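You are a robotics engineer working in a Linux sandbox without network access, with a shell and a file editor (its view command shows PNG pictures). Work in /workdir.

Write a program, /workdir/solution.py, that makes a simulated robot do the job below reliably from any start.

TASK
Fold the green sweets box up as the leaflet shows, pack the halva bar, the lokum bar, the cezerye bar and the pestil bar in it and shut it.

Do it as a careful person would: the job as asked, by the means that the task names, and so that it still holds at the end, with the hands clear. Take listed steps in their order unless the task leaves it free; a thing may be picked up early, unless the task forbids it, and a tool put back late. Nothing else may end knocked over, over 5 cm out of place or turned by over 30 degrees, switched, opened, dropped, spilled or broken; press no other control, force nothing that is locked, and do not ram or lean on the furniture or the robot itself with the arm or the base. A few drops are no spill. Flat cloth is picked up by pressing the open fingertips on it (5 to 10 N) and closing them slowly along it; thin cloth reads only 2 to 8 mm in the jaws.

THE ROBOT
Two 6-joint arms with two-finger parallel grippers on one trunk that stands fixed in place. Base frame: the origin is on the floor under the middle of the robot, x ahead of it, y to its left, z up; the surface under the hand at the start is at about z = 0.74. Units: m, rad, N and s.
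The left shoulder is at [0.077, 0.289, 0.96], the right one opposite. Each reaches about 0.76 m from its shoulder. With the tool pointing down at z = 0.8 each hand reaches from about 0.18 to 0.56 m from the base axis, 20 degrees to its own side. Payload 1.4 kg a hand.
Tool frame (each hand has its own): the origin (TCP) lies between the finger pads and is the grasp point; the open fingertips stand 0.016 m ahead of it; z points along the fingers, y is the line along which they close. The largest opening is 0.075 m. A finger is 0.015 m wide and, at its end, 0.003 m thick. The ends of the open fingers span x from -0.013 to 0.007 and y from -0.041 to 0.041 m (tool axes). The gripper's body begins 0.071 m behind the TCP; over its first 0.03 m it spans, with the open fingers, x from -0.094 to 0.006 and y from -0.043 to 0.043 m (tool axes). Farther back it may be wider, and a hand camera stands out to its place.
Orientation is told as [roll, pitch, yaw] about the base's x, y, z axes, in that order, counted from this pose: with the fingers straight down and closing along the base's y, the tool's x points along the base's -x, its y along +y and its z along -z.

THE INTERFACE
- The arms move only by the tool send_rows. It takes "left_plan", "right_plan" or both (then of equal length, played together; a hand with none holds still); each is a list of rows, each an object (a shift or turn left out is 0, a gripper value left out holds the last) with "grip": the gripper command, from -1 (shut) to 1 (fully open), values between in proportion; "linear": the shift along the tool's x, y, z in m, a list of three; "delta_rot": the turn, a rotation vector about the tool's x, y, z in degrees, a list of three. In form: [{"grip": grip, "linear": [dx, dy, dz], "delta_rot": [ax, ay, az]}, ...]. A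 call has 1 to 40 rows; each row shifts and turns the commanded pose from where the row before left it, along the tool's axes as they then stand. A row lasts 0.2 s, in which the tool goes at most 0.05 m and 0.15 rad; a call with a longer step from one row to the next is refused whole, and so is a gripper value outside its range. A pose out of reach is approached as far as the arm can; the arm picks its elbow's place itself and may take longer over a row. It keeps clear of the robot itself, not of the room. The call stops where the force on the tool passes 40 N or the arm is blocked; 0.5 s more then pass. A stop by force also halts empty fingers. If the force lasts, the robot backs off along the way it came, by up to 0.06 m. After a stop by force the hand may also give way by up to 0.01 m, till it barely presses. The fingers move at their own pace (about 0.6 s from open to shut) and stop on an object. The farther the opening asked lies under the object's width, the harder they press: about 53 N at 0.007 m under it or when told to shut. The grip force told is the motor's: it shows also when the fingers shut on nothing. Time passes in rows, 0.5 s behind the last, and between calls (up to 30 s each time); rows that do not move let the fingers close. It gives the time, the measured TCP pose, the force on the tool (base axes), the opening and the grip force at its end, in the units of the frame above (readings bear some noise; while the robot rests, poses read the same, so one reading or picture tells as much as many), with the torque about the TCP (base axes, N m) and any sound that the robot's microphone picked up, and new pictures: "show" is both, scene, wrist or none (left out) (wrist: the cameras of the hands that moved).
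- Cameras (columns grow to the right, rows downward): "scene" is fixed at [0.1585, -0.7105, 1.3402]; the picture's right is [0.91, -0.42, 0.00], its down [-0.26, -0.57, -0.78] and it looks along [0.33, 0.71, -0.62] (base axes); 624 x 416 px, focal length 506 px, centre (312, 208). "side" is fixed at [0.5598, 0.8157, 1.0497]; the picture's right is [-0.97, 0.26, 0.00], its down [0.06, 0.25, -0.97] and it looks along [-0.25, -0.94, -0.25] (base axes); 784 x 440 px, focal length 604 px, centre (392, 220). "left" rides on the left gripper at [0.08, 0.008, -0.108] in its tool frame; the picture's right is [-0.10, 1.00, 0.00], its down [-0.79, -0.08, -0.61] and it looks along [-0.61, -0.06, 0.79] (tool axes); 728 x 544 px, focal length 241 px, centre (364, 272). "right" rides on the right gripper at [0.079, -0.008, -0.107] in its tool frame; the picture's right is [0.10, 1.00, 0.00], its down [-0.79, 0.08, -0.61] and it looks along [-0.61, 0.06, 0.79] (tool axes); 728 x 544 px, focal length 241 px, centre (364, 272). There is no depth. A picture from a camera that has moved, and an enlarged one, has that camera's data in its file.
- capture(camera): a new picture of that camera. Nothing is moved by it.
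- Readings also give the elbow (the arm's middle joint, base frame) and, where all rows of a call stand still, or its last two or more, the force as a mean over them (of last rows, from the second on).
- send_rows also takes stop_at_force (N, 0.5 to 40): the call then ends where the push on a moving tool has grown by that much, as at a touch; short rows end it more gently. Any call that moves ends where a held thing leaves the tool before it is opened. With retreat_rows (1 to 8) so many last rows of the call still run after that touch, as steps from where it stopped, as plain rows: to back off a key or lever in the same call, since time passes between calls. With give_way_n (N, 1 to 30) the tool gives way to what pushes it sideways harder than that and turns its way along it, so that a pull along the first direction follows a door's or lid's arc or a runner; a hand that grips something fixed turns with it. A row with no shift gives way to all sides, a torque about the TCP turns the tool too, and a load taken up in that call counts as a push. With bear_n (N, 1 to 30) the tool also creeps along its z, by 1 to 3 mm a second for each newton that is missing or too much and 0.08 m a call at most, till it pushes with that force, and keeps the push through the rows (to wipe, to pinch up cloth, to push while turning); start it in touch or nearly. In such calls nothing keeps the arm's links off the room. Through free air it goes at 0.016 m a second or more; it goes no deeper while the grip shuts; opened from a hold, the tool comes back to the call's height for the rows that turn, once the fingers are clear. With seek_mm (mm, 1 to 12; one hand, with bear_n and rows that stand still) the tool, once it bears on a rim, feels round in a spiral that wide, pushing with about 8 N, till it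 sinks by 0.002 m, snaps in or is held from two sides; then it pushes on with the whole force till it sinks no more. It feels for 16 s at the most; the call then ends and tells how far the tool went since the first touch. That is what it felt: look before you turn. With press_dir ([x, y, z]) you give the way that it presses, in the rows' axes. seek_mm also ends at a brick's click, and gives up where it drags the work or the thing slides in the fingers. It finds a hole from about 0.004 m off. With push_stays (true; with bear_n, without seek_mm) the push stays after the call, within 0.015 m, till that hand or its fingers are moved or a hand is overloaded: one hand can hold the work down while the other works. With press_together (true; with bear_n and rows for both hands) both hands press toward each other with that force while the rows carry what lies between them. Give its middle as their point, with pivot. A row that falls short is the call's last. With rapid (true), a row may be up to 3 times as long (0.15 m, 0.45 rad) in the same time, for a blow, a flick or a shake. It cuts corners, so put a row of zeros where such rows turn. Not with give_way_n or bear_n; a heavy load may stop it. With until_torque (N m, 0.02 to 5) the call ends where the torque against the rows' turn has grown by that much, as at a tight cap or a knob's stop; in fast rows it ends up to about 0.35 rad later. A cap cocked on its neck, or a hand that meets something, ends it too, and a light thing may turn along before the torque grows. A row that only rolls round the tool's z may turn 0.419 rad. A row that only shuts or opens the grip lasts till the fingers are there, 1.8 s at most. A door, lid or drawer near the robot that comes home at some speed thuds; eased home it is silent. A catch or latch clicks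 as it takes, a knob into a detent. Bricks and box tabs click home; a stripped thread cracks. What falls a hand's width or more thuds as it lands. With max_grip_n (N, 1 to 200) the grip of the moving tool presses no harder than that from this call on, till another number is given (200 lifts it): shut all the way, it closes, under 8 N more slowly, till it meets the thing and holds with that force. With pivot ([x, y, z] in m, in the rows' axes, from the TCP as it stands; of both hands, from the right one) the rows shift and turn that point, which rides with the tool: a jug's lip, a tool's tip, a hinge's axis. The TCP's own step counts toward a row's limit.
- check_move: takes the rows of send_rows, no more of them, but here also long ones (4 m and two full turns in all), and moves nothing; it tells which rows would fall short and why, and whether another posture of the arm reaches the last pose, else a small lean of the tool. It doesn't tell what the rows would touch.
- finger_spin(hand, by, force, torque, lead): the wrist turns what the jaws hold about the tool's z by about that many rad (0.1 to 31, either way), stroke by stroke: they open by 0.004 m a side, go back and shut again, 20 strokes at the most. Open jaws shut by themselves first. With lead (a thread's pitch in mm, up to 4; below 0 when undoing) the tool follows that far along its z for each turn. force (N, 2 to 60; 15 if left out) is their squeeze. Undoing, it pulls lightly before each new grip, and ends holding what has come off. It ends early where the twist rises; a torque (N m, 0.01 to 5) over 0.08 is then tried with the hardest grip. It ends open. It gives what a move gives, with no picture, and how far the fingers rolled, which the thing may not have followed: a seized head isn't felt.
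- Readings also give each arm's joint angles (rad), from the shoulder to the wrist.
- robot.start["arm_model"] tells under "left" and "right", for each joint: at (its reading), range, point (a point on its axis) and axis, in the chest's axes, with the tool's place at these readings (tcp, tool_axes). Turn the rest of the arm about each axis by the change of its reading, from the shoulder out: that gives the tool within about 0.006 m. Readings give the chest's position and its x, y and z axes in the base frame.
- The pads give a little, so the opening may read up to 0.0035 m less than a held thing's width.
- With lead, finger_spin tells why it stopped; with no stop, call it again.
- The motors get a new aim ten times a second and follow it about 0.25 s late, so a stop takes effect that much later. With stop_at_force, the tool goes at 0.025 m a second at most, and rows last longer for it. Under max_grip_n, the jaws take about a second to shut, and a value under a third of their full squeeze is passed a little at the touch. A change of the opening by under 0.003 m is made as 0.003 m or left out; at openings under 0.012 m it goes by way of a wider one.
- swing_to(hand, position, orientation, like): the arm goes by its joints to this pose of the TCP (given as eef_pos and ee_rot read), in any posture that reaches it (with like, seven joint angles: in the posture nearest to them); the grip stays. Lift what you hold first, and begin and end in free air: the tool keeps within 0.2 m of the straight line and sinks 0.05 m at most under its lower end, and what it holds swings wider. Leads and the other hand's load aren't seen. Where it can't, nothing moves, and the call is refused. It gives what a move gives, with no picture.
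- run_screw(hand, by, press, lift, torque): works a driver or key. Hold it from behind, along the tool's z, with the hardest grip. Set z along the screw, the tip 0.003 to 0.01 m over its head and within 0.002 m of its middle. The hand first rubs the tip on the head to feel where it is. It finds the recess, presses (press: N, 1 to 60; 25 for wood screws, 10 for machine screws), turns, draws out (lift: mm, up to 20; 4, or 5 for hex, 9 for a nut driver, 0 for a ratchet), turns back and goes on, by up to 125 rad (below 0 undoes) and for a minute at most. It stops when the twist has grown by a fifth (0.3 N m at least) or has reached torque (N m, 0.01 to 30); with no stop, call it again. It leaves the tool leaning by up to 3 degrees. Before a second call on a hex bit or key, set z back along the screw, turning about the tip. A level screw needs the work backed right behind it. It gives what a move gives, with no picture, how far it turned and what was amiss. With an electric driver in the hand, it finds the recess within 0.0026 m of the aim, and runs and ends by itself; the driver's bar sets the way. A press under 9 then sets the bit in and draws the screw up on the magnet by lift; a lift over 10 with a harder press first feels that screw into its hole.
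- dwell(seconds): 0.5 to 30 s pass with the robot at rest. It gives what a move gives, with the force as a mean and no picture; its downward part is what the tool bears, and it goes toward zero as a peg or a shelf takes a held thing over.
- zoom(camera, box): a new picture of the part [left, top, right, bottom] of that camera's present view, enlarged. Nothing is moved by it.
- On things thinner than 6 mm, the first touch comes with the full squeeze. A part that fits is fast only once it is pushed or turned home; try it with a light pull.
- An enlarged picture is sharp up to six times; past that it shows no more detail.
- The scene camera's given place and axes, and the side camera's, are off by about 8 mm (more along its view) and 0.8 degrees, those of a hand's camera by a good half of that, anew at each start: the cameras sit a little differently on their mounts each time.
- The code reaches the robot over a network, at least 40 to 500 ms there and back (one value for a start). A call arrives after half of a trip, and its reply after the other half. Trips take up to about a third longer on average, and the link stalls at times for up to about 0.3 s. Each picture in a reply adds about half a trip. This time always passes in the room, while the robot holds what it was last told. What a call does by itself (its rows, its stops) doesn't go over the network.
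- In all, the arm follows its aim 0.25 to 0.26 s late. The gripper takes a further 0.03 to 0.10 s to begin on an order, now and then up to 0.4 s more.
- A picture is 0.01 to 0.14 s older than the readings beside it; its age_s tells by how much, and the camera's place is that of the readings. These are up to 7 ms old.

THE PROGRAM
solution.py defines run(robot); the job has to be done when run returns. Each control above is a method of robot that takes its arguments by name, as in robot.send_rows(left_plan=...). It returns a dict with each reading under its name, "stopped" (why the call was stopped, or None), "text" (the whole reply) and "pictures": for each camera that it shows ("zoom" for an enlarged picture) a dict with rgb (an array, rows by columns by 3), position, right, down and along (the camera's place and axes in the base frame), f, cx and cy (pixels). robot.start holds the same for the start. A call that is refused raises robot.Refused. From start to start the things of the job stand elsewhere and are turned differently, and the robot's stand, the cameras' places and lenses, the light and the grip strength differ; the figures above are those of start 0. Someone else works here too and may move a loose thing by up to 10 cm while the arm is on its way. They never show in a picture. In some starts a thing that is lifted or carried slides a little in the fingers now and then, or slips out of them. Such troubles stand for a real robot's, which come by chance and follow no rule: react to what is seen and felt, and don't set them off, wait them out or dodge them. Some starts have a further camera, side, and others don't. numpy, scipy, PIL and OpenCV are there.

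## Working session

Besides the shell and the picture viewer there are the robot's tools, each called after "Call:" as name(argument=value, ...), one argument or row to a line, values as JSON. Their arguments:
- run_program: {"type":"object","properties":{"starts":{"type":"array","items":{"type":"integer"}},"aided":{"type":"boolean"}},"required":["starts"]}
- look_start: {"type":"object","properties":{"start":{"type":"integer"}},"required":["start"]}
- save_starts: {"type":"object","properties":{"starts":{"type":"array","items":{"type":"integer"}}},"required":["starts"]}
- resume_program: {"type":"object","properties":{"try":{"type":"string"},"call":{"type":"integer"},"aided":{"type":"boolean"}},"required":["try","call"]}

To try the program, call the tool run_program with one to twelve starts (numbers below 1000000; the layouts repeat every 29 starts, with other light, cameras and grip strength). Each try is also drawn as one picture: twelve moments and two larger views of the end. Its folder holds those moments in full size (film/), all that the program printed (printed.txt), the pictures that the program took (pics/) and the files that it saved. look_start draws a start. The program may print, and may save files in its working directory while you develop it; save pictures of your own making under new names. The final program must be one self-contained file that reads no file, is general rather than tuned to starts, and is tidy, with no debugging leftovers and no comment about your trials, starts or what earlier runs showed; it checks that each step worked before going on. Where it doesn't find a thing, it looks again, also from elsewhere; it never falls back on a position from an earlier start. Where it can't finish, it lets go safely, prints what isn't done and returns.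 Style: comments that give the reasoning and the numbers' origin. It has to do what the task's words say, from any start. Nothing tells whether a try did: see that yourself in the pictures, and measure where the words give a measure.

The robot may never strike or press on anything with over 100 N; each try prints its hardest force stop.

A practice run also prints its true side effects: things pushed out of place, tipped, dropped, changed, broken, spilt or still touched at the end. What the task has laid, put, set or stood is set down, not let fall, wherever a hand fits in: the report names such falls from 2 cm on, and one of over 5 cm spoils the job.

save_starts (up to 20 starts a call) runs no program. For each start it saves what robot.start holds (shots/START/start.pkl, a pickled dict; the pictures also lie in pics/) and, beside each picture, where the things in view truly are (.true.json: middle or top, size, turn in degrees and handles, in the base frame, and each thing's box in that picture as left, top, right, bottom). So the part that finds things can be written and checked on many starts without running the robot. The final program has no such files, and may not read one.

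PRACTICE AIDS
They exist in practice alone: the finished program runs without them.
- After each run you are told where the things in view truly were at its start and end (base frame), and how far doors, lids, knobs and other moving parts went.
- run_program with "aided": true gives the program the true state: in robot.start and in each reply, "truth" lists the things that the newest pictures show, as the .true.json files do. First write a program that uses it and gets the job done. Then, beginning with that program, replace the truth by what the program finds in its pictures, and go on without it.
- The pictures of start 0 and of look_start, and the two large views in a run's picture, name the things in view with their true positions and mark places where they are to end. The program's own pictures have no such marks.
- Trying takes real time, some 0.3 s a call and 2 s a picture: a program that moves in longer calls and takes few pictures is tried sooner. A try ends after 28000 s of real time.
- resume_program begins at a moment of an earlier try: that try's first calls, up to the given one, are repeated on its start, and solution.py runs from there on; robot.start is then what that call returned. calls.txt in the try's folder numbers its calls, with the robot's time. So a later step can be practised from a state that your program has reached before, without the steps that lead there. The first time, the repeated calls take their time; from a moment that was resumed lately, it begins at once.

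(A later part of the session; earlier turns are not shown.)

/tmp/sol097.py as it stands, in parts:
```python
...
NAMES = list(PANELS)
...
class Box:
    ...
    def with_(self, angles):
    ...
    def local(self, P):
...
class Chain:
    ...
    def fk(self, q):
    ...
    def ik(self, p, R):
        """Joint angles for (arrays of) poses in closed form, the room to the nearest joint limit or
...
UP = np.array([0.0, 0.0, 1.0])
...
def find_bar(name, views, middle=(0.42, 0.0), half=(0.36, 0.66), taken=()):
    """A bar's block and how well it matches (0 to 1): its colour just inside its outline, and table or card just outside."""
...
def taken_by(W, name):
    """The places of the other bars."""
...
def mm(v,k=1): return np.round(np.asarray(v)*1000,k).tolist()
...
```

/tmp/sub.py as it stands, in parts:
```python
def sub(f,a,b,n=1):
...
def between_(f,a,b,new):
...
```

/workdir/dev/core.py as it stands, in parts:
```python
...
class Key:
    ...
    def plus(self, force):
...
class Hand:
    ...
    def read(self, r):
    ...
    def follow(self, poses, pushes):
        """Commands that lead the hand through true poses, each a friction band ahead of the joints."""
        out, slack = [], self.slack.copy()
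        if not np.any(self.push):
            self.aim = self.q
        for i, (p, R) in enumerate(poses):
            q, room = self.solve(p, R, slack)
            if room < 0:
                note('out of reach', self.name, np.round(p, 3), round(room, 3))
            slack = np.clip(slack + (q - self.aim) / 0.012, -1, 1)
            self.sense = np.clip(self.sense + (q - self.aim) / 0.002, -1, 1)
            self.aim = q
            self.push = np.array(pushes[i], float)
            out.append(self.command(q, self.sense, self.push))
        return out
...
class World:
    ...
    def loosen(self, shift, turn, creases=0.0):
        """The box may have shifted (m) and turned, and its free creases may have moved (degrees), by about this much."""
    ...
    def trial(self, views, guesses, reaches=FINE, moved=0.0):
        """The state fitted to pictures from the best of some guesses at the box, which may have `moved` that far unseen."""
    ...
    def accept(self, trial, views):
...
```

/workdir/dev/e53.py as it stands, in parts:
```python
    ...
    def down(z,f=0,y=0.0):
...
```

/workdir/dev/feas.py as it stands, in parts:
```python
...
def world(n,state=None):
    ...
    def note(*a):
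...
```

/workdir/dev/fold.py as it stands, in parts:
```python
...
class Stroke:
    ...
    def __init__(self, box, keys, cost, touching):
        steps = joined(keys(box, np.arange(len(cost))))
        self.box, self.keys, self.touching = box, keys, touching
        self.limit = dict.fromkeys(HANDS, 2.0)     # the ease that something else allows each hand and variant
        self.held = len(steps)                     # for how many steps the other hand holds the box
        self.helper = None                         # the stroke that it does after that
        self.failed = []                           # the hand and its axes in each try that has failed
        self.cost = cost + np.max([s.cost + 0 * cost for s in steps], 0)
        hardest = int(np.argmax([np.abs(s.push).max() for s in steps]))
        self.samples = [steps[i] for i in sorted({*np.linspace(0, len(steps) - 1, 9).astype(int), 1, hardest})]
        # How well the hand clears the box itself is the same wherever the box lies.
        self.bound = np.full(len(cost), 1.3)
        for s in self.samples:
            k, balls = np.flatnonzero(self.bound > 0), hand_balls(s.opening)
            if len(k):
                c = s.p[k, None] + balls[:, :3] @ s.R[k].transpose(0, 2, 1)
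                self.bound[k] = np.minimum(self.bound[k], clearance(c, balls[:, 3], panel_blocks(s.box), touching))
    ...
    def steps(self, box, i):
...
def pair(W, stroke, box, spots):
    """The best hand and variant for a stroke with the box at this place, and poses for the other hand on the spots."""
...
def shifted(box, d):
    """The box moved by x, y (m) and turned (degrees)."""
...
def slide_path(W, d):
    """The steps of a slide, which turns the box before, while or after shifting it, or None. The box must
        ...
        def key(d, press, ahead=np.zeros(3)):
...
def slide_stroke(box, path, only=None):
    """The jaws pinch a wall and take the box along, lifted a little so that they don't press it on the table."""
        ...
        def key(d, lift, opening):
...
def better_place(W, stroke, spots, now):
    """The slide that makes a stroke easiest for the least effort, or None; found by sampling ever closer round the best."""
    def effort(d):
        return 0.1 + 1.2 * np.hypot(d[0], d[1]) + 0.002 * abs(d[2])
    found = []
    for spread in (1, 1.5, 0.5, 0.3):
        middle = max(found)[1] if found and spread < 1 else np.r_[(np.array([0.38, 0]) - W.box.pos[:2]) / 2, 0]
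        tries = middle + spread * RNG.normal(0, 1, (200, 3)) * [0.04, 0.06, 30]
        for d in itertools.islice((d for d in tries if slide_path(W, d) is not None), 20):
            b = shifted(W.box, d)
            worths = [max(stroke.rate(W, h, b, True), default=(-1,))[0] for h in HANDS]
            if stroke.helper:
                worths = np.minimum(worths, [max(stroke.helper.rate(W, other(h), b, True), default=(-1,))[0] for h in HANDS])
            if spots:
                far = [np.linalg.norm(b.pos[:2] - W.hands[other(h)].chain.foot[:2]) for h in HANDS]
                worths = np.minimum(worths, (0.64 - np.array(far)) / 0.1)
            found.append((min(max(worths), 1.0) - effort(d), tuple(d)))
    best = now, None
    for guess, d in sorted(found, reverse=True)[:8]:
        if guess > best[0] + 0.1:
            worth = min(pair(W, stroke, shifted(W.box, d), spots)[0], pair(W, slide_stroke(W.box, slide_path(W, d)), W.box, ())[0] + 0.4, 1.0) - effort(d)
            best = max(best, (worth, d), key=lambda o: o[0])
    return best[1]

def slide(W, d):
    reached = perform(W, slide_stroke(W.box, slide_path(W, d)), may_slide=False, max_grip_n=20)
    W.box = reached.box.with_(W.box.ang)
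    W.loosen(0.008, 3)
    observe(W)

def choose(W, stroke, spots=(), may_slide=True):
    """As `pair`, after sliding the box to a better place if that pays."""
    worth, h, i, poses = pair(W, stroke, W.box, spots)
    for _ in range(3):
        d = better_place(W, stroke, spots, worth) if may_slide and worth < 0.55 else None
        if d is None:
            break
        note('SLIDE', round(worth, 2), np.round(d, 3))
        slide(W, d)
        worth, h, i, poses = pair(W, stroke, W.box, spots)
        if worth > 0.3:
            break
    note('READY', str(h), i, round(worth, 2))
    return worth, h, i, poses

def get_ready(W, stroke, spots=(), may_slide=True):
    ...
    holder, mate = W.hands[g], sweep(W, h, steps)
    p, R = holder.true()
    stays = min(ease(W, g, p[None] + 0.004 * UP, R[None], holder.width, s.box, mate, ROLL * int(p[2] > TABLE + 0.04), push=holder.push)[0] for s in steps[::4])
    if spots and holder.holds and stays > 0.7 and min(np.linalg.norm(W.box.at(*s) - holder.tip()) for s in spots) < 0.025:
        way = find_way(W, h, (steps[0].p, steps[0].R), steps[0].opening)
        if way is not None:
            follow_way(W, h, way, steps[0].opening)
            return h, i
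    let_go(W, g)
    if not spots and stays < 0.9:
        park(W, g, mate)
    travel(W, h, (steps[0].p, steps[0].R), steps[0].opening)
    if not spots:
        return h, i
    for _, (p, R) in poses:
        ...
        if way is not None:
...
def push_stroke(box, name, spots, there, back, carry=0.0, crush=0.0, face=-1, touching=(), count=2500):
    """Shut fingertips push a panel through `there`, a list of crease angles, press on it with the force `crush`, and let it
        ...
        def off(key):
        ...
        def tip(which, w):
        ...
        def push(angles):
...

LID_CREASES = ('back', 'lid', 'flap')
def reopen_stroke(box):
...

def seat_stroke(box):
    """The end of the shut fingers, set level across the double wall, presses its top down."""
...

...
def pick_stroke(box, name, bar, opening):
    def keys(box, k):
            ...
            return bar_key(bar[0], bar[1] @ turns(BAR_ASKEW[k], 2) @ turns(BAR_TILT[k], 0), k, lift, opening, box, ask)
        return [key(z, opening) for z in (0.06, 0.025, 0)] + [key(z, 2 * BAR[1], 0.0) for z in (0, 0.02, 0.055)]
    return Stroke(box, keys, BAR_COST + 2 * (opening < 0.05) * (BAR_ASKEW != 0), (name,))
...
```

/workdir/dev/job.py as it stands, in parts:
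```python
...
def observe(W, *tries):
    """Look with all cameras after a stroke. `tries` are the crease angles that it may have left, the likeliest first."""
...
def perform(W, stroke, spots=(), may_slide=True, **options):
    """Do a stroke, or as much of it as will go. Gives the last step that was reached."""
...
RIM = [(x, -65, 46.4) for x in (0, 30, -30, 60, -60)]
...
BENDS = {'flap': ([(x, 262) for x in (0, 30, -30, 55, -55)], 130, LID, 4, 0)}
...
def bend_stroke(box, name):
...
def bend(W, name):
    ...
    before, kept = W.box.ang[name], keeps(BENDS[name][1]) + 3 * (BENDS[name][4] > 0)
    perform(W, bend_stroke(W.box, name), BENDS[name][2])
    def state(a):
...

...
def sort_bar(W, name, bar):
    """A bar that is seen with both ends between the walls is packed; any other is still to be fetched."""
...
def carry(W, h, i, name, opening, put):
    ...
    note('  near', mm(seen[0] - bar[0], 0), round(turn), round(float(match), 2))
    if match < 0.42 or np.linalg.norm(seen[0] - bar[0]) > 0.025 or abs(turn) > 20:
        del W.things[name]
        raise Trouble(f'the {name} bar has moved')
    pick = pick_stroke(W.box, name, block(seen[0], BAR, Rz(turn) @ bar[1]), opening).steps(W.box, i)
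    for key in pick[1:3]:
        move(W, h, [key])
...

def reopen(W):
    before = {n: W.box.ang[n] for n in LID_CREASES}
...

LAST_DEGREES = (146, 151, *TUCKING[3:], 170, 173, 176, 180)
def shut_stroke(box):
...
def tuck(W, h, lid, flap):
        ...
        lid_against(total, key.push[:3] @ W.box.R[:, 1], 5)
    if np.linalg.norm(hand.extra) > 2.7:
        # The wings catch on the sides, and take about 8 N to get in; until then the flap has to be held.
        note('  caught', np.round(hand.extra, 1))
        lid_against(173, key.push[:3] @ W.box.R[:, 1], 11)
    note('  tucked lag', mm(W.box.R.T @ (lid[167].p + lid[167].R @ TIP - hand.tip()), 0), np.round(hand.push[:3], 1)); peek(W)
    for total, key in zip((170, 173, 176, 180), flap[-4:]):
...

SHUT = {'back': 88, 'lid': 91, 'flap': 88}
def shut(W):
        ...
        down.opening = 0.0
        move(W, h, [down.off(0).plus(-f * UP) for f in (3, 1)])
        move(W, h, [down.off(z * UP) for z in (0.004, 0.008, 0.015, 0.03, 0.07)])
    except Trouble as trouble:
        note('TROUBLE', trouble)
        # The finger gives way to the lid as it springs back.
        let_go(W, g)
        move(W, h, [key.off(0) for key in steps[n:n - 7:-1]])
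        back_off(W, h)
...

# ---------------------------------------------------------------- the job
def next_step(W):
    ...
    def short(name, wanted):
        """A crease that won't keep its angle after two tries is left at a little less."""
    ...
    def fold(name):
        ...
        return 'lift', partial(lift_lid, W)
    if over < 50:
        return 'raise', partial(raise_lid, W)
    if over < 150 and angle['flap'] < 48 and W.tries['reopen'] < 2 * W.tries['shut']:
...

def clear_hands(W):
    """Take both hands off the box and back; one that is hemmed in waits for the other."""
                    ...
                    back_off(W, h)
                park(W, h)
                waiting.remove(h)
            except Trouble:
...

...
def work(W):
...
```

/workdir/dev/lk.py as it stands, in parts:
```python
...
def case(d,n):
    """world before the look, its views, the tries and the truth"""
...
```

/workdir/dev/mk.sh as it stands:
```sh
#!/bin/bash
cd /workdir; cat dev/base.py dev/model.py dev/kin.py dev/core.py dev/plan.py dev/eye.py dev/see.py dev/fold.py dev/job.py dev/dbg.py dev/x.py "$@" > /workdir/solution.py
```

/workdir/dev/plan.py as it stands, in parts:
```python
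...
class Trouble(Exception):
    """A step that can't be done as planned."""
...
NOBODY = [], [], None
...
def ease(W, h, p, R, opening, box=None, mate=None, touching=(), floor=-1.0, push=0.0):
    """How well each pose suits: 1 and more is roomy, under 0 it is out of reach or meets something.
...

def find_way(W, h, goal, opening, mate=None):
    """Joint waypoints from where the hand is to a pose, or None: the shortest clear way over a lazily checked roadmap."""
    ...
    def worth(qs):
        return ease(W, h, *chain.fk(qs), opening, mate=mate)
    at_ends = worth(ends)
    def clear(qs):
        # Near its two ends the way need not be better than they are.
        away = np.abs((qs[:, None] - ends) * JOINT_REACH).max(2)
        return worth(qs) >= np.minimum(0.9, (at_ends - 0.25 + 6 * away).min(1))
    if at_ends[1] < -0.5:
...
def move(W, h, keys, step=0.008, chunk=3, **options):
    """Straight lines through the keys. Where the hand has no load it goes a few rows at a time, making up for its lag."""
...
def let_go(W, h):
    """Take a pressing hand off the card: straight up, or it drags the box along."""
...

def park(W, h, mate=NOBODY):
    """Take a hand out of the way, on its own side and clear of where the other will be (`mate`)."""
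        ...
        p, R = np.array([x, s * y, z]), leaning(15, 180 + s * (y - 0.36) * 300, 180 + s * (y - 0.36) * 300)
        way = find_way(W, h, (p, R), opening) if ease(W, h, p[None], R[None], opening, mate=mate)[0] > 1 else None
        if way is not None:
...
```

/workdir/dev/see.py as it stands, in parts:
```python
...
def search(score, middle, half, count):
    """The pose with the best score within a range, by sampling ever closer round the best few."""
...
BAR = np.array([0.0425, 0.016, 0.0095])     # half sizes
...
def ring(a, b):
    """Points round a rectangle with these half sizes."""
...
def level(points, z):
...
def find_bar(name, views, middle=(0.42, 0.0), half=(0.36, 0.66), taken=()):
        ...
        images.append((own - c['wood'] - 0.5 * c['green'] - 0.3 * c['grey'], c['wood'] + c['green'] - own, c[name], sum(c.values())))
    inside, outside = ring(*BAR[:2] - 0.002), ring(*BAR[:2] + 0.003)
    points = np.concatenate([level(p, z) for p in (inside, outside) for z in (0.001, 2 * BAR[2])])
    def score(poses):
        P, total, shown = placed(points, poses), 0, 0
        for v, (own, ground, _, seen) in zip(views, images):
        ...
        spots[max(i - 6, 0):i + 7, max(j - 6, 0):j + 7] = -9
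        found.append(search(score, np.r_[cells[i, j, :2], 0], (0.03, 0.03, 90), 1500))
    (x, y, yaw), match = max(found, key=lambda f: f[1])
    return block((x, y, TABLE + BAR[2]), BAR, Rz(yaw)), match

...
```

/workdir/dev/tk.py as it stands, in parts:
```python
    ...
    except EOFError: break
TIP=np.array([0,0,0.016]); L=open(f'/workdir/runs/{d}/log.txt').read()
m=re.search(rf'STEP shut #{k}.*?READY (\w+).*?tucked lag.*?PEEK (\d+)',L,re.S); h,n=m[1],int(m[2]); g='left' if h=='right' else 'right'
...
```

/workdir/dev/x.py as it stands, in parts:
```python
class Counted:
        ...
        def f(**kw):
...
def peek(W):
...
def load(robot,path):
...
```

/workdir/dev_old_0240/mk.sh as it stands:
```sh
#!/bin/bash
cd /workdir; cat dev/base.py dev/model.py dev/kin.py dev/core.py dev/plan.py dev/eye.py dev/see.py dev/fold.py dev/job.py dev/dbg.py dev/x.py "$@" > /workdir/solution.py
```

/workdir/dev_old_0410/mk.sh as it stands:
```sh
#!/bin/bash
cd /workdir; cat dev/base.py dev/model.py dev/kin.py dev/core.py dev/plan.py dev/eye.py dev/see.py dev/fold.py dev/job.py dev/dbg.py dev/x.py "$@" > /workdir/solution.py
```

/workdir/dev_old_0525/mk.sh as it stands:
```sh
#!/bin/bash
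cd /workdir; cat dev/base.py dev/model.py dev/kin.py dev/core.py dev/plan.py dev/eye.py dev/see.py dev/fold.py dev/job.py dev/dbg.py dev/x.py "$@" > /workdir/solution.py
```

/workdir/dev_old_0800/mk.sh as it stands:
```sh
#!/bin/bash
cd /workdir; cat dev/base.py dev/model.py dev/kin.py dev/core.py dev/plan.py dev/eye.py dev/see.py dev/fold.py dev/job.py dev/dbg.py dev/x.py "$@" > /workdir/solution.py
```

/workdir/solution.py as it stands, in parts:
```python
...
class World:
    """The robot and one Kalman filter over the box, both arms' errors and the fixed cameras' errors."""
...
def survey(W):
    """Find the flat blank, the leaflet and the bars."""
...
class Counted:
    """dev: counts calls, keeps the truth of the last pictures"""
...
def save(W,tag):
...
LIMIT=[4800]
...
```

```bash
cd /workdir; cp -r dev dev_old_0100; cat /tmp/sub.py; grep -c 'out of reach [lr]' runs/100_start*/log.txt runs/097_start*/log.txt | tr '\n' ' ' | sed 's/runs\///g; s/\/log.txt//g'; echo; grep -h 'out of reach [lr]' runs/097_start*/log.txt runs/100_start{61,62,66,87,89,94,96,97,101,104,107}/log.txt | awk '{print $NF}' | sort -n | tr '\n' ' '; echo; grep -H -B3 -A3 'left the tool' runs/09[0-9]_start*/log.txt runs/100_start*/log.txt | grep -E 'left the|PACK' | cut -c1-120 | head -30; awk '/left the tool/{p=1} p' runs/100_start66/log.txt | head -30 | cut -c1-150
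```

```text
def sub(f,a,b,n=1):
    f='/workdir/dev/'+f; s=open(f).read(); assert s.count(a)>=1,(f,a); open(f,'w').write(s.replace(a,b) if n==0 else s.replace(a,b,n))
def between_(f,a,b,new):
    f='/workdir/dev/'+f; s=open(f).read(); i=s.index(a); j=s.index(b,i) if b else len(s); open(f,'w').write(s[:i]+new+s[j:])
100_start101:0 100_start104:0 100_start106:157 100_start107:0 100_start61:0 100_start62:0 100_start66:0 100_start87:0 100_start89:0 100_start94:0 100_start96:0 100_start97:0 097_start59:0 097_start61:0 097_start62:0 097_start63:0 097_start64:0 097_start66:0 097_start69:0 097_start70:0 097_start71:0 097_start73:0 097_start74:0 097_start76:0 

runs/090_start7/log.txt:STOP stopped in row 3 (right hand): the held thing left the tool; the comma [[-1.1, 1.0, 4.0], [
runs/090_start7/log.txt:STOP stopped in row 1 (right hand): the held thing left the tool; the comma [[-0.7, 0.5, 3.6], [
runs/090_start7/log.txt:STOP stopped in row 2 (right hand): the held thing left the tool; the comma [[-0.5, 5.4, 6.7], [
runs/091_start7/log.txt:STOP stopped in row 2 (right hand): the held thing left the tool; the comma [[-0.1, 1.1, 3.5], [
runs/091_start7/log.txt:STOP stopped in row 2 (right hand): the held thing left the tool; the comma [[-0.6, 2.3, 4.1], [
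runs/091_start7/log.txt:STOP stopped in row 2 (right hand): the held thing left the tool; the comma [[-1.0, 1.9, 3.7], [
runs/092_start7/log.txt:STOP stopped in row 2 (right hand): the held thing left the tool; the comma [[-0.2, 1.3, 3.2], [
runs/092_start7/log.txt:STOP stopped in row 3 (right hand): the held thing left the tool; the comma [[-0.5, 1.1, 3.4], [
runs/092_start7/log.txt:STOP stopped in row 2 (right hand): the held thing left the tool; the comma [[-1.1, 1.8, 4.1], [
runs/092_start7/log.txt:STOP stopped in row 2 (right hand): the held thing left the tool; the comma [[-0.7, 1.0, 3.8], [
runs/092_start7/log.txt:STOP stopped in row 2 (right hand): the held thing left the tool; the comma [[-1.7, 0.9, 3.9], [
runs/095_start52/log.txt:STOP stopped in row 16 (left hand): the held thing left the tool; the comma [[1.2, -0.5, 3.0], 
runs/095_start52/log.txt:STOP stopped in row 17 (left hand): the held thing left the tool; the comma [[-1.9, 0.1, 5.2], 
runs/096_start38/log.txt:STOP stopped in row 30 (right hand): the held thing left the tool; the comm [[-0.2, -0.1, 0.1],
runs/097_start59/log.txt:STOP stopped in row 2 (right hand): the held thing left the tool; the comma [[-0.7, 1.0, 2.1], 
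runs/097_start59/log.txt:STOP stopped in row 3 (right hand): the held thing left the tool; the comma [[0.7, 1.1, 2.0], [
runs/097_start59/log.txt:STOP stopped in row 3 (right hand): the held thing left the tool; the comma [[-0.3, 0.5, 3.7], 
runs/097_start61/log.txt:STOP stopped in row 2 (right hand): the held thing left the tool; the comma [[-1.5, 2.2, 4.1], 
runs/097_start61/log.txt:STOP stopped in row 2 (right hand): the held thing left the tool; the comma [[1.1, 1.1, 2.6], [
runs/097_start62/log.txt:STOP stopped in row 2 (right hand): the held thing left the tool; the comma [[-0.1, 0.7, 2.4], 
runs/097_start62/log.txt:STOP stopped in row 2 (right hand): the held thing left the tool; the comma [[-0.8, 1.1, 2.2], 
runs/097_start62/log.txt:STOP stopped in row 2 (right hand): the held thing left the tool; the comma [[-0.3, 1.6, 2.5], 
runs/097_start62/log.txt:STOP stopped in row 2 (right hand): the held thing left the tool; the comma [[-0.9, 0.7, 2.5], 
runs/097_start62/log.txt:STOP stopped in row 2 (right hand): the held thing left the tool; the comma [[-0.3, 0.8, 1.9], 
runs/097_start62/log.txt-PACK cezerye -20 right 0 0 -14 0.068
runs/097_start62/log.txt:STOP stopped in row 4 (right hand): the held thing left the tool; the comma [[-0.2, -0.1, -0.1]
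runs/097_start62/log.txt-PACK cezerye -20 right 0 0 -14 0.068
runs/097_start62/log.txt:STOP stopped in row 4 (right hand): the held thing left the tool; the comma [[0.4, -0.3, -0.1],
runs/097_start62/log.txt-PACK cezerye -20 right 0 0 14 0.068
runs/097_start62/log.txt:STOP stopped in row 4 (right hand): the held thing left the tool; the comma [[0.3, -0.1, 0.3], 
STOP stopped in row 2 (right hand): the held thing left the tool; the comma [[-0.4, 1.9, 2.1], [-1.5, -0.7, 1.4]]
STOP stopped in row 2 (right hand): the held thing left the tool; the comma [[-0.8, 0.8, 3.6], [-0.6, -1.0, 3.1]]
STOP stopped in row 3 (right hand): the held thing left the tool; the comma [[0.0, 0.5, 2.8], [-1.3, -0.4, 1.6]]
STOP stopped in row 3 (right hand): the held thing left the tool; the comma [[-0.1, 0.6, 3.0], [-0.5, -1.3, 1.8]]
   pinch 9.7
SOUND 665 ['heard: click, click']
   press 70.2
   leave 70.2
CLICKS 2
look 676 lrss 789/994 off [-7.0, -1.0, 1.0] -1 front 92/89 fear+ 85/90 fear- 84/90
  now [381.0, 77.0] -18 front 92 top 92 inner 90 side+ 91 fear+ 85 bear+ 86 side- 87 fear- 84 bear- 89
STEP flap edge #1 call 679 t 1042 real 1858 cpu 230
READY left 11 1.16
  SEARCH moved 0.73 0.73
  SEARCH moved 0.73 0.73
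look 684 lrss 792/1092 off [-6.0, -0.0, 1.0] -1 
TROUBLE the box has moved
look 690 lrss 1179/1598 off [-5.0, -1.0, 1.0] -1 
  now [399.0, 124.0] -21 front 89 top 91 inner 89 side+ 90 fear+ 90 bear+ 87 side- 89 fear- 90 bear- 90
STEP flap edge #2 call 693 t 1060 real 1882 cpu 232
READY left 5 1.02
look 695 l 133/170 off [-7.0, -1.0, 1.0] -1 
look 704 lrss 975/1308 off [-6.0, -1.0, 1.0] -1 
  now [398.0, 125.0] -21 front 90 top 90 inner 89 side+ 89 fear+ 90 bear+ 89 side- 89 fear- 90 bear- 90
STEP flap edge #3 call 707 t 1085 real 1917 cpu 234
READY left 11 0.72
look 709 l 129/162 off [-7.0, -1.0, 1.0] 0 
look 718 lrss 1005/1351 off [-6.0, -1.0, 1.0] 0 
  now [395.0, 115.0] -20 front 90 top 90 inner 89 flap 14 side+ 90 fear+ 90 bear+ 88 side- 90 fear- 90 bear- 91
STEP flap #1 call 721 t 1109 real 1952 cpu 235
```

```bash
cd /workdir; grep -B12 -A22 'not in the jaws' runs/100_start66/log.txt | head -50 | cut -c1-150; grep -B4 -A16 'not in the jaws' runs/096_start38/log.txt | grep -v '^look' | head -24 | cut -c1-150
```

```text
  now [380.0, 81.0] -20 front 90 top 91 inner 89 flap 73 side+ 90 fear+ 90 bear+ 91 wing+ 91 side- 89 fear- 90 bear- 89 wing- 90
STEP lokum #2 call 1173 t 1841 real 3060 cpu 365
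  SEARCH same 0.69 0.69
look 1174 lrss 1191/1715 off [-6.0, -0.0, 1.0] 0 wing- 89/93
  now [380.0, 81.0] -20 front 90 top 91 inner 89 flap 72 side+ 90 fear+ 90 bear+ 91 wing+ 91 side- 89 fear- 90 bear- 89 wing- 89
  bar lokum [327.0, 392.0] 0.82
  laid [[-197.0, 259.0], [-117.0, 289.0]]
READY left 1035 1.16
PACK lokum 20 left -8 0 0 0.068
  near [-2.0, 2.0, 0.0] 0 0.95
  grip 32.0 6.8
STOP stopped in row 5 (left hand): the held thing left the tool; the comman [[0.2, -0.6, -0.2], [0.0, -0.6, -0.4]]
TROUBLE the lokum bar is not in the jaws
  SEARCH same 0.69 0.69
look 1200 lrss 1202/1754 off [-6.0, -0.0, 1.0] 0 wing- 89/93
  now [380.0, 81.0] -20 front 90 top 91 inner 89 flap 72 side+ 90 fear+ 90 bear+ 90 wing+ 91 side- 89 fear- 90 bear- 89 wing- 89
STEP lokum #3 call 1203 t 1888 real 3136 cpu 378
  SEARCH same 0.68 0.68
look 1204 lrss 1177/1733 off [-6.0, -0.0, 1.0] 0 wing- 90/93
  now [380.0, 81.0] -20 front 90 top 91 inner 89 flap 72 side+ 90 fear+ 90 bear+ 90 wing+ 91 side- 89 fear- 90 bear- 89 wing- 90
  bar lokum [338.0, 403.0] 0.4
look 1212 lrss 1083/1523 off [-6.0, -1.0, 1.0] 0 wing- 90/93
  now [380.0, 80.0] -20 front 90 top 91 inner 89 flap 72 side+ 90 fear+ 90 bear+ 90 wing+ 89 side- 89 fear- 90 bear- 89 wing- 90
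  bar lokum [341.0, 407.0] 0.4
  SEARCH same 0.69 0.69
look 1218 lrss 1170/1687 off [-6.0, -0.0, 1.0] 0 
  now [380.0, 81.0] -20 front 90 top 91 inner 89 flap 72 side+ 91 fear+ 90 bear+ 90 wing+ 89 side- 89 fear- 90 bear- 89 wing- 91
  bar lokum [340.0, 405.0] 0.41
  SEARCH same 0.65 0.65
look 1224 lrss 1004/1534 off [-6.0, -0.0, 1.0] 0 wing- 90/93
  now [380.0, 81.0] -20 front 90 top 91 inner 89 flap 72 side+ 91 fear+ 90 bear+ 92 wing+ 90 side- 89 fear- 90 bear- 91 wing- 90
  bar lokum [337.0, 408.0] 0.4
TROUBLE the lokum bar was not found
  SEARCH same 0.69 0.69
look 1230 lrss 1173/1690 off [-6.0, -0.0, 1.0] 0 wing- 89/93
```

```bash
cd /workdir; cat > /tmp/ed.py <<'E'
exec(open('/tmp/sub.py').read())
# reach
sub('core.py',"""            if room < 0:
                note('out of reach', self.name, np.round(p, 3), round(room, 3))
""","""            if room < 0 and room < self.chain.ik(*self.chain.fk(self.aim))[1] - 0.005:
                # The arm would stray far from a pose that is out of reach, so it waits for the next.
                note('out of reach', self.name, np.round(p, 3), round(room, 3))
                q = self.aim
""")
sub('fold.py',"""        hardest = int(np.argmax([np.abs(s.push).max() for s in steps]))
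        self.samples = [steps[i] for i in sorted({*np.linspace(0, len(steps) - 1, 9).astype(int), 1, hardest})]""",
"""        hardest = np.argmax([np.abs(s.push).max() for s in steps])
        farthest = np.argmax([np.abs(s.p - steps[1].p).mean() for s in steps])
        self.samples = [steps[i] for i in sorted({*np.linspace(0, len(steps) - 1, 9).astype(int), 1, hardest, farthest})]""")
between_('fold.py',"    best = now, None\n    for guess, d in sorted(found","def slide(W, d):","""    guesses, slides = map(np.array, zip(*found, (-9, (0, 0, 0))))
    best, worth, d = (now, None), now, slides[-1]
    for _ in range(20):
        # The guesses leave out how the two arms hinder each other, so round a place that has proved poor they count for less.
        guesses -= np.exp(-np.sum(((slides - d) / (0.05, 0.05, 20)) ** 2, 1)) * np.maximum(guesses - max(worth, -0.2), 0)
        if guesses.max() < best[0] + 0.1:
            break
        d = slides[guesses.argmax()]
        worth = min(pair(W, stroke, shifted(W.box, d), spots)[0], pair(W, slide_stroke(W.box, slide_path(W, d)), W.box, ())[0] + 0.4, 1.0) - effort(d)
        if worth > max(best[0], -1):
            best = worth, d
    return best[1]

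""")
sub('fold.py',"        if worth > 0.3:\n            break\n    note('READY'","        if worth > 0.4:\n            break\n    note('READY'")
sub('plan.py',"def find_way(W, h, goal, opening, mate=None):","def find_way(W, h, goal, opening, slope=6):")
sub('plan.py',"return ease(W, h, *chain.fk(qs), opening, mate=mate)","return ease(W, h, *chain.fk(qs), opening)")
sub('plan.py',"""        # Near its two ends the way need not be better than they are.""","""        # Near its two ends the way need not be better than they are; it has to gain by `slope` for each radian.""")
sub('plan.py',"(at_ends - 0.25 + 6 * away)","(at_ends - 0.25 + slope * away)")
sub('plan.py',"def park(W, h, mate=NOBODY):","def park(W, h, mate=NOBODY, slope=6):")
sub('plan.py',"way = find_way(W, h, (p, R), opening) if ease","way = find_way(W, h, (p, R), opening, slope) if ease")
sub('job.py',"                park(W, h)\n                waiting","                park(W, h, slope=6 if turn < 3 else 2)\n                waiting")
# bars
sub('fold.py',"for z in (0, 0.02, 0.055)]","for z in (0, 0.02, 0.04)]")
sub('see.py',"""    inside, outside = ring(*BAR[:2] - 0.002), ring(*BAR[:2] + 0.003)
    points = np.concatenate([level(p, z) for p in (inside, outside) for z in (0.001, 2 * BAR[2])])
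    def score(poses):
""","""    def score(size, poses):
        points = np.concatenate([level(ring(*size[:2] + margin), z) for margin in (-0.002, 0.003) for z in (0.001, 2 * size[2])])
""")
sub('see.py',"""        found.append(search(score, np.r_[cells[i, j, :2], 0], (0.03, 0.03, 90), 1500))
    (x, y, yaw), match = max(found, key=lambda f: f[1])
""","""        found.append(search(partial(score, BAR), np.r_[cells[i, j, :2], 0], (0.03, 0.03, 90), 1500))
    if max(match for _, match in found) < 0.7:
        # A bar that has slipped may have come to stand on its edge; it is gripped at the same height then.
        found += [search(partial(score, BAR[[0, 2, 1]]), pose, (0.02, 0.02, 30), 1500) for pose, _ in found]
    (x, y, yaw), match = max(found, key=lambda f: f[1])
""")
sub('job.py',"""        del W.things[name]
        raise Trouble(f'the {name} bar has moved')""","""        del W.things[name]
        if match > 0.6:
            sort_bar(W, name, seen)
        raise Trouble(f'the {name} bar has moved')""")
sub('job.py',"np.linalg.norm(seen[0] - bar[0]) > 0.025 or","np.linalg.norm(seen[0] - bar[0]) > 0.03 or")
# shutting
between_('fold.py',"LID_CREASES = (","def seat_stroke","")
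between_('job.py',"def reopen(W):","LAST_DEGREES =","")
sub('job.py',"""    if np.linalg.norm(hand.extra) > 2.7:
""","""    W.loosen(0.008, 3)
    observe(W, *[{'back': 90, 'lid': l, 'flap': f} for l, f in ((76, 118), (74, 95), (74, 70), (62, 118), (45, 70))]); peek(W)
    if W.box.ang['flap'] < 90:
        # Going on would press the flap flat, and then it would be too stiff to be tucked in at all.
        raise Trouble('the flap has missed the box')
    if np.linalg.norm(hand.extra) > 2.7:
""")
sub('job.py',"np.round(hand.push[:3], 1)); peek(W)","np.round(hand.push[:3], 1))")
sub('job.py',"""        move(W, h, [down.off(0).plus(-f * UP) for f in (3, 1)])
""","""        move(W, h, [down.off(0).plus(-f * UP) for f in (3, 6, 6, 6, 3, 1)])
""")
sub('job.py',"""        # The finger gives way to the lid as it springs back.
        let_go(W, g)
""","""        let_go(W, g)
        if W.box.local(W.hands[g].tip())[1] > -75:
            move(W, g, [W.hands[g].key().off(d * (0.5 * UP - W.box.R[:, 1]), 0.0) for d in (0.015, 0.03, 0.06)])
        # The finger gives way to the lid as it springs back.
""")
sub('job.py',"""# ---------------------------------------------------------------- the job""","""def press_lid(W):
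    \"\"\"A lid that has risen again is pressed down until its flap meets the floor.\"\"\"
    there = [{'lid': a} for a in np.linspace(W.box.ang['lid'], 182 - W.box.ang['back'], 5)]
    perform(W, push_stroke(W.box, 'lid', [(x, 200) for x in (0, 30, -30)], there, there[-1:], crush=5, touching=NAMES))
    observe(W, SHUT, {})

# ---------------------------------------------------------------- the job""")
between_('job.py',"    if over < 50:\n        return 'raise'","def clear_hands","""    for name in 'wing+', 'wing-':
        # A wing that stands out this far lands on the side wall.
        if over < 120 and short(name, 79):
            return fold(name)
    if over < 50:
        return 'raise', partial(raise_lid, W)
    if over < 160 or angle['flap'] < 70:
        return 'shut', partial(shut, W)
    return ('press', partial(press_lid, W)) if over < (177 if W.tries['press'] < 2 else 173) else None

""")
sub('job.py',"""    perform(W, bend_stroke(W.box, name), BENDS[name][2])""","""    perform(W, bend_stroke(W.box, name), RIM if W.box.ang['back'] + W.box.ang['lid'] > 12 else BENDS[name][2])""")
E
python3 /tmp/ed.py; grep -n "find_way(.*mate" dev/*.py | grep -v '^dev/[eft][0-9]'; cat > /tmp/a4.py <<'E'
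import sys; sys.argv=['x']
exec(open('/workdir/dev/off.py').read())
exec(open('/workdir/dev/feas.py').read().split("if __name__")[0].split('\n',1)[1])
for d,n,ang in (('100_start94',1181,{}),('100_start106',1146,{}),('100_start106',1233,{}),('100_start106',1269,{}),('100_start94',1409,{}),('100_start87',1144,{'wing+':72}),('100_start96',1642,{'wing+':72})):
    W=world(0,pickle.load(open(f'/workdir/runs/{d}/state_{n:04d}.pkl','rb'))[0]); W.box=W.box.with_(ang)
    t=time.process_time()
    try: work(W); clear_hands(W); r='OK'
    except Trouble as e: r=str(e)
    print(d,n,r,round(time.process_time()-t),mm(W.stat['arm'],0),' '.join(W.out),flush=True)
E
OMP_NUM_THREADS=1 python3 /tmp/a4.py
```

```text
dev/plan.py:243:        way = find_way(W, h, (p, R), opening, slope) if ease(W, h, p[None], R[None], opening, mate=mate)[0] > 1 else None
100_start94 1181 OK 27 15.0 | lift S(3,17,-60) r1.15 l0.99 | raise l0.85 | shut l0.94 TUCK 1.0
100_start106 1146 OK 29 19.0 | lift S(-4,3,-44) r1.2 l0.95 | raise l0.77 | shut l0.87 TUCK 1.01
100_start106 1233 OK 29 21.0 | wing- l1.16 | raise l0.91 | shut l0.93 TUCK 1.01
100_start106 1269 OK 20 22.0 | wing- l1.04 | shut l0.93 TUCK 1.01
100_start94 1409 OK 6 372.0 | press r1.2
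100_start87 1144 OK 34 19.0 | wing+ r0.86 TROUBLE no way for the holding hand | wing+ r0.8 | shut l0.93 TUCK 1.01
100_start96 1642 OK 35 14.0 | wing+ r1.01 | shut S(3,-1,-33) l1.12 r0.92 TUCK 1.01
```

```bash
cd /workdir; cat > /tmp/ed.py <<'E'
exec(open('/tmp/sub.py').read())
sub('job.py',"""        let_go(W, g)
        if W.box.local(W.hands[g].tip())[1] > -75:
            move(W, g, [W.hands[g].key().off(d * (0.5 * UP - W.box.R[:, 1]), 0.0) for d in (0.015, 0.03, 0.06)])
""","""        let_go(W, g)
""")
sub('job.py',"""        raise Trouble('the flap has missed the box')""","""        move(W, g, flap[-4:])
        raise Trouble('the flap has missed the box')""")
E
python3 /tmp/ed.py; cat dev/lk.py; ls runs/100_start66/pics | grep -E '^12(0|1|2)' | grep png | tr '\n' ' '; grep -i lokum runs/100_start66/*.txt | grep -v '^runs/100_start66/log' | head
```

```text
exec(open('/workdir/dev/off.py').read())
import glob,json
def pic_index(d):
    """call number -> picture file, from the order of captures"""
    calls=[l.split() for l in open(f'/workdir/runs/{d}/calls.txt') if l[0].isdigit()]
    caps=[int(c[0]) for c in calls if c[3].startswith('capture')]
    files=sorted((f for f in glob.glob(f'/workdir/runs/{d}/pics/*.png') if 'zoom' not in f and not os.path.basename(f).startswith('000')),key=lambda f:int(os.path.basename(f).split('_')[0]))
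    assert len(caps)==len(files),(len(caps),len(files))
    return dict(zip(caps,files))
_IDX={}
def case(d,n):
    """world before the look, its views, the tries and the truth"""
    if d not in _IDX: _IDX[d]=pic_index(d)
    s,cams,tries=pickle.load(open(f'/workdir/runs/{d}/look_{n:04d}.pkl','rb')); W=thaw(s)
    views=[W.place_view(c,loadpic(_IDX[d][n+i])) for i,c in enumerate(cams)]
    f=f'/workdir/runs/{d}/true_{n:04d}.pkl'
    return W,views,tries,pickle.load(open(f,'rb')) if os.path.exists(f) else None
def cases(d,full=True):
    out=[]
    for f in sorted(glob.glob(f'/workdir/runs/{d}/look_*.pkl')):
        if not full or len(pickle.load(open(f,'rb'))[1])>2: out.append(int(f[-8:-4]))
    return out
def crops(box,views,name,marks=True,size=480):
    ims=[]
    for v in views:
        Rs,ts=box.frames(); uv,dep=v.project(ts[E_PANEL]+apply(Rs[E_PANEL],E_POINT)); uv=uv[dep>0.03]
        lo=np.clip(uv.min(0)-10,0,v.size-20).astype(int); hi=np.clip(uv.max(0)+10,lo+20,v.size).astype(int)
        up=max(1,int(round(size/(hi-lo).max()+0.3)))
        im=draw(box,v,up=up) if marks else cv2.resize(v.rgb[:,:,::-1].copy(),None,fx=up,fy=up,interpolation=cv2.INTER_CUBIC)
        im=im[lo[1]*up:hi[1]*up,lo[0]*up:hi[0]*up]; k=min(size*1.3/im.shape[1],size/im.shape[0]); im=cv2.resize(im,None,fx=k,fy=k,interpolation=cv2.INTER_AREA)
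        o=np.zeros((size,int(size*1.3)+1,3),np.uint8); o[:im.shape[0],:im.shape[1]]=im[:size]; ims.append(o)
    while len(ims)%2: ims.append(0*ims[0])
    cv2.imwrite(name,np.vstack([np.hstack(ims[i:i+2]) for i in range(0,len(ims),2)]))
1200_left.png 1201_right.png 1202_scene.png 1203_side.png 1207_left.png 1210_left.png 1211_right.png 1212_scene.png 1213_side.png 1214_left.png 1215_right.png 1216_scene.png 1217_side.png 1220_left.png runs/100_start66/printed.txt:{'side+ edge': 1, 'side+': 2, 'side- edge': 1, 'side-': 2, 'fear+': 1, 'fear-': 1, 'bear+': 2, 'bear-': 1, 'side- upright': 1, 'inner edge': 2, 'front': 1, 'roll': 1, 'flap edge': 3, 'flap': 1, 'wing+ edge': 2, 'wing+': 2, 'wing- edge': 2, 'wing-': 2, 'halva': 1, 'lokum': 8}
```

```bash
cd /workdir; cat > /tmp/a5.py <<'E'
import sys; sys.argv=['x']
exec(open('/workdir/dev/lk.py').read())
note=lambda *a:None
for n in (1204,1212,1218,1224,1230):
    W,views,tries,T=case('100_start66',n); W.accept(W.trial(views,[W.box]),views)
    t=time.process_time(); b,m=find_bar('lokum',views,taken=taken_by(W,'lokum')); print(n,mm(b[0],0),round(np.degrees(np.arctan2(b[1][1,0],b[1][0,0]))),round(float(m),2),round(time.process_time()-t,1))
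    for v in views[:1]:
        b,m=find_bar('lokum',[v],b[0][:2],(0.05,0.05)); print('   ',v.camera,mm(b[0],0),round(float(m),2))
E
OMP_NUM_THREADS=1 python3 /tmp/a5.py
```

```text
1204 [338.0, 397.0, 750.0] 34 0.8 1.8
    left [338.0, 398.0, 750.0] 0.87
1212 [338.0, 397.0, 750.0] 34 0.72 2.1
    left [338.0, 398.0, 750.0] 0.76
1218 [339.0, 397.0, 750.0] 32 0.75 2.0
    left [339.0, 399.0, 750.0] 0.81
1224 [337.0, 397.0, 750.0] 37 0.63 1.9
    left [339.0, 400.0, 750.0] 0.62
1230 [339.0, 397.0, 750.0] 33 0.79 2.1
    left [338.0, 399.0, 750.0] 0.88
```

```bash
cd /workdir; cat > dev/e62.py <<'E'
MOST_TRIES=8
LIMIT[0]=6000
def run2(robot):
    global tuck_stroke,next_step
    W=World(Counted(robot)); k=int(abs(robot.start['left_eef_pos'][0])*1e4)%4
    if k==0:
        note('SABOTAGE tuck'); t0=tuck_stroke
        def tuck_stroke(box,bent=118): return t0(box,bent if W.tries['shut']>1 else 50)
    if k==1:
        note('SABOTAGE wing'); n0=next_step; B=BENDS['wing-']
        def next_step(W):
            flat=W.box.ang['back']+W.box.ang['lid']<12; a=W.box.ang['wing-']
            BENDS['wing-']=(B[0],135,*B[2:]) if flat else B
            if flat and a>62: W.box=W.box.with_({'wing-':90})
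            s=n0(W); W.box=W.box.with_({'wing-':a}); return s
    try:
        survey(W); work(W); note('DONE')
    except Trouble as e: note('GIVE UP',e)
    clear_hands(W); save(W,'end'); peek(W); print(dict(W.tries))
E
dev/mk.sh dev/e62.py; python3 -c "import ast;ast.parse(open('solution.py').read())"
```

```text
(no output)
```

Call:
run_program(
  starts=[108,109,110,111,112,113,114,115,116,117,118,119],
  aided=true,
)

```text
start 108: the program ran to its end; ended at 1665 s after 1161 calls; force stops 2, the hardest at 40 N; side effects: none; picture: runs/101_start108/film.png
truly, at the start (base frame, m): green sweets box middle [0.339, -0.004, 0.741], turned -11.0 degrees; halva bar middle [0.364, 0.465, 0.749], turned -83.0 degrees; green sweets box inside top [0.339, -0.002, 0.743], turned -11.0 degrees; lokum bar middle [0.552, 0.309, 0.749], turned -67.0 degrees; cezerye bar middle [0.268, -0.252, 0.749], turned -125.0 degrees; pestil bar middle [0.49, -0.262, 0.749], turned -21.0 degrees; green sweets box lid middle [0.372, 0.167, 0.741], turned to -0.0 degrees (shut 90.0, open 0.0); green sweets box lid flap middle [0.387, 0.245, 0.741], turned to 0.0 degrees (shut 90.0, open 0.0); green sweets box left lid wing middle [0.265, 0.19, 0.741], turned to 0.0 degrees (shut 90.0, open 0.0); green sweets box left front ear middle [0.204, -0.071, 0.741], turned to -0.0 degrees (shut 90.0, open 0.0); green sweets box front wall middle [0.322, -0.091, 0.741], turned to -0.0 degrees (shut 90.0, open 0.0); green sweets box wall top middle [0.317, -0.117, 0.741], turned to -0.0 degrees (shut 90.0, open 0.0); green sweets box inner wall middle [0.312, -0.142, 0.741], turned to 0.0 degrees (shut 90.0, open 0.0); green sweets box back wall middle [0.356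, 0.084, 0.741], turned to -0.0 degrees (shut 90.0, open 0.0); green sweets box left side middle [0.222, 0.019, 0.741], turned to 0.0 degrees (shut 90.0, open 0.0); green sweets box left back ear middle [0.239, 0.106, 0.741], turned to 0.0 degrees (shut 90.0, open 0.0)
truly, at the end (base frame, m): green sweets box middle [0.32, 0.053, 0.742], turned -41.0 degrees; halva bar middle [0.364, 0.465, 0.749], turned -83.0 degrees; green sweets box inside top [0.321, 0.055, 0.743], turned -41.0 degrees; lokum bar middle [0.552, 0.309, 0.749], turned -67.0 degrees; cezerye bar middle [0.268, -0.252, 0.749], turned -125.0 degrees; pestil bar middle [0.49, -0.262, 0.749], turned -21.0 degrees; green sweets box left lid wing middle [0.353, 0.258, 0.742], turned to 0.1 degrees (shut 90.0, open 0.0); green sweets box left back ear middle [0.305, 0.149, 0.767], turned to 90.1 degrees (shut 90.0, open 0.0); green sweets box left side middle [0.245, 0.118, 0.764], turned to 83.2 degrees (shut 90.0, open 0.0); green sweets box lid middle [0.433, 0.184, 0.742], turned to -0.0 degrees (shut 90.0, open 0.0); green sweets box lid flap middle [0.485, 0.244, 0.742], turned to 0.0 degrees (shut 90.0, open 0.0); green sweets box back wall middle [0.378, 0.121, 0.742], turned to 0.0 degrees (shut 90.0, open 0.0); green sweets box right front ear middle [0.332, -0.038, 0.765], turned to 94.0 degrees (shut 90.0, open 0.0); green sweets box left front ear middle [0.226, 0.053, 0.767], turned to 92.3 degrees (shut 90.0, open 0.0); green sweets box wall top middle [0.256, -0.02, 0.779], turned to 17.4 degrees (shut 90.0, open 0.0); green sweets box inner wall middle [0.267, -0.007, 0.795], turned to 77.6 degrees (shut 90.0, open 0.0)
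truly, parts that move: green sweets box lid turns from 90 (shut) to 0 (open) degrees: -0 at the start, -0.2 to 0.2 on the way, -0 at the end; green sweets box lid flap turns from 90 (shut) to 0 (open) degrees: 0 at the start, 0 to 0 on the way, 0 at the end; green sweets box left lid wing turns from 90 (shut) to 0 (open) degrees: 0 at the start, 0 to 0.1 on the way, 0.1 at the end; green sweets box left front ear turns from 90 (shut) to 0 (open) degrees: -0 at the start, -15.8 to 160.5 on the way, 92.3 at the end; green sweets box front wall turns from 90 (shut) to 0 (open) degrees: -0 at the start, -0.1 to 91.1 on the way, 50 at the end; green sweets box wall top turns from 90 (shut) to 0 (open) degrees: -0 at the start, -0 to 70.1 on the way, 17.4 at the end; green sweets box inner wall turns from 90 (shut) to 0 (open) degrees: 0 at the start, 0 to 134.2 on the way, 77.6 at the end; green sweets box back wall turns from 90 (shut) to 0 (open) degrees: -0 at the start, -0.4 to 4.1 on the way, 0 at the end
{'side+ edge': 2, 'side+': 2, 'side- edge': 1, 'side-': 2, 'fear+': 1, 'fear-': 2, 'bear+': 1, 'bear-': 1, 'side+ upright': 1, 'side- upright': 1, 'inner edge': 2, 'front': 1, 'roll': 8}

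start 109: the program ran to its end; ended at 2294 s after 1454 calls; force stops 0; side effects: none; picture: runs/101_start109/film.png
truly, at the start (base frame, m): green sweets box middle [0.29, 0.142, 0.741], turned -142.0 degrees; halva bar middle [0.202, 0.334, 0.749], turned 172.0 degrees; green sweets box inside top [0.291, 0.14, 0.743], turned -142.0 degrees; lokum bar middle [0.386, 0.383, 0.749], turned 65.0 degrees; cezerye bar middle [0.193, -0.14, 0.749], turned -54.0 degrees; pestil bar middle [0.367, -0.245, 0.749], turned 173.0 degrees; green sweets box right back ear middle [0.251, -0.001, 0.741], turned to 0.0 degrees (shut 90.0, open 0.0); green sweets box left front ear middle [0.327, 0.287, 0.741], turned to -0.0 degrees (shut 90.0, open 0.0); green sweets box inner wall middle [0.203, 0.252, 0.741], turned to 0.0 degrees (shut 90.0, open 0.0); green sweets box wall top middle [0.219, 0.232, 0.741], turned to -0.0 degrees (shut 90.0, open 0.0); green sweets box front wall middle [0.235, 0.212, 0.741], turned to -0.0 degrees (shut 90.0, open 0.0); green sweets box right lid wing middle [0.313, -0.064, 0.741], turned to 0.0 degrees (shut 90.0, open 0.0); green sweets box right side middle [0.196, 0.068, 0.741], turned to 0.0 degrees (shut 90.0, open 0.0); green sweets box back wall middle [0.345, 0.071, 0.741], turned to -0.0 degrees (shut 90.0, open 0.0); green sweets box lid middle [0.397, 0.005, 0.741], turned to -0.0 degrees (shut 90.0, open 0.0); green sweets box left side middle [0.384, 0.215, 0.741], turned to 0.0 degrees (shut 90.0, open 0.0)
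truly, at the end (base frame, m): green sweets box middle [0.362, -0.018, 0.741], turned 176.0 degrees; halva bar middle [0.423, -0.03, 0.752], turned 84.0 degrees; green sweets box inside top [0.362, -0.019, 0.743], turned 176.0 degrees; lokum bar middle [0.387, -0.022, 0.752], turned -92.0 degrees; cezerye bar middle [0.342, -0.031, 0.752], turned -96.0 degrees; pestil bar middle [0.302, -0.019, 0.752], turned -95.0 degrees; green sweets box lid flap middle [0.344, -0.25, 0.796], turned to 69.3 degrees (shut 90.0, open 0.0); green sweets box right lid wing middle [0.257, -0.18, 0.782], turned to 89.9 degrees (shut 90.0, open 0.0); green sweets box lid middle [0.349, -0.188, 0.765], turned to -2.2 degrees (shut 90.0, open 0.0); green sweets box left lid wing middle [0.45, -0.195, 0.779], turned to 56.6 degrees (shut 90.0, open 0.0); green sweets box back wall middle [0.355, -0.106, 0.747], turned to 14.0 degrees (shut 90.0, open 0.0); green sweets box right back ear middle [0.286, -0.076, 0.764], turned to 88.0 degrees (shut 90.0, open 0.0); green sweets box right front ear middle [0.299, 0.051, 0.764], turned to 89.6 degrees (shut 90.0, open 0.0); green sweets box wall top middle [0.367, 0.046, 0.787], turned to 89.9 degrees (shut 90.0, open 0.0); green sweets box left back ear middle [0.428, -0.086, 0.764], turned to 89.6 degrees (shut 90.0, open 0.0); green sweets box front wall middle [0.367, 0.049, 0.764], turned to 89.3 degrees (shut 90.0, open 0.0)
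truly, parts that move: green sweets box right back ear turns from 90 (shut) to 0 (open) degrees: 0 at the start, -22.1 to 159.7 on the way, 88 at the end; green sweets box left front ear turns from 90 (shut) to 0 (open) degrees: -0 at the start, -44.6 to 155.8 on the way, 90 at the end; green sweets box inner wall turns from 90 (shut) to 0 (open) degrees: 0 at the start, 0 to 126.8 on the way, 89.1 at the end; green sweets box wall top turns from 90 (shut) to 0 (open) degrees: -0 at the start, -0 to 92.4 on the way, 89.9 at the end; green sweets box front wall turns from 90 (shut) to 0 (open) degrees: -0 at the start, -0.1 to 90.7 on the way, 89.3 at the end; green sweets box right lid wing turns from 90 (shut) to 0 (open) degrees: 0 at the start, 0 to 161 on the way, 89.9 at the end; green sweets box right side turns from 90 (shut) to 0 (open) degrees: 0 at the start, 0 to 142.4 on the way, 89.7 at the end; green sweets box back wall turns from 90 (shut) to 0 (open) degrees: -0 at the start, -0.6 to 19.5 on the way, 14 at the end
{'side- edge': 1, 'side-': 2, 'side+ edge': 1, 'side+': 1, 'fear+': 1, 'fear-': 1, 'bear+': 3, 'bear-': 1, 'side+ upright': 1, 'side- upright': 1, 'inner edge': 1, 'front': 1, 'roll': 1, 'flap edge': 1, 'flap': 1, 'wing+ edge': 2, 'wing+': 2, 'wing- edge': 2, 'wing-': 8, 'halva': 2, 'lokum': 1, 'cezerye': 1, 'pestil': 2, 'lift': 1}

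start 110: the program ran to its end; ended at 2816 s after 1662 calls; force stops 2, the hardest at 46 N; side effects: none; picture: runs/101_start110/film.png
truly, at the start (base frame, m): green sweets box middle [0.358, 0.125, 0.741], turned -167.0 degrees; halva bar middle [0.373, 0.373, 0.749], turned 5.0 degrees; green sweets box inside top [0.359, 0.123, 0.743], turned -167.0 degrees; lokum bar middle [0.224, 0.419, 0.749], turned 78.0 degrees; cezerye bar middle [0.353, -0.224, 0.749], turned 30.0 degrees; pestil bar middle [0.193, -0.212, 0.749], turned 116.0 degrees; green sweets box right back ear middle [0.263, 0.011, 0.741], turned to 0.0 degrees (shut 90.0, open 0.0); green sweets box right lid wing middle [0.293, -0.072, 0.741], turned to 0.0 degrees (shut 90.0, open 0.0); green sweets box back wall middle [0.379, 0.038, 0.741], turned to -0.0 degrees (shut 90.0, open 0.0); green sweets box right side middle [0.242, 0.097, 0.741], turned to 0.0 degrees (shut 90.0, open 0.0); green sweets box lid middle [0.398, -0.044, 0.741], turned to -0.0 degrees (shut 90.0, open 0.0); green sweets box inner wall middle [0.325, 0.261, 0.741], turned to 0.0 degrees (shut 90.0, open 0.0); green sweets box wall top middle [0.331, 0.237, 0.741], turned to -0.0 degrees (shut 90.0, open 0.0); green sweets box front wall middle [0.337, 0.211, 0.741], turned to -0.0 degrees (shut 90.0, open 0.0); green sweets box lid flap middle [0.417, -0.121, 0.741], turned to 0.0 degrees (shut 90.0, open 0.0); green sweets box right front ear middle [0.221, 0.186, 0.741], turned to -0.0 degrees (shut 90.0, open 0.0)
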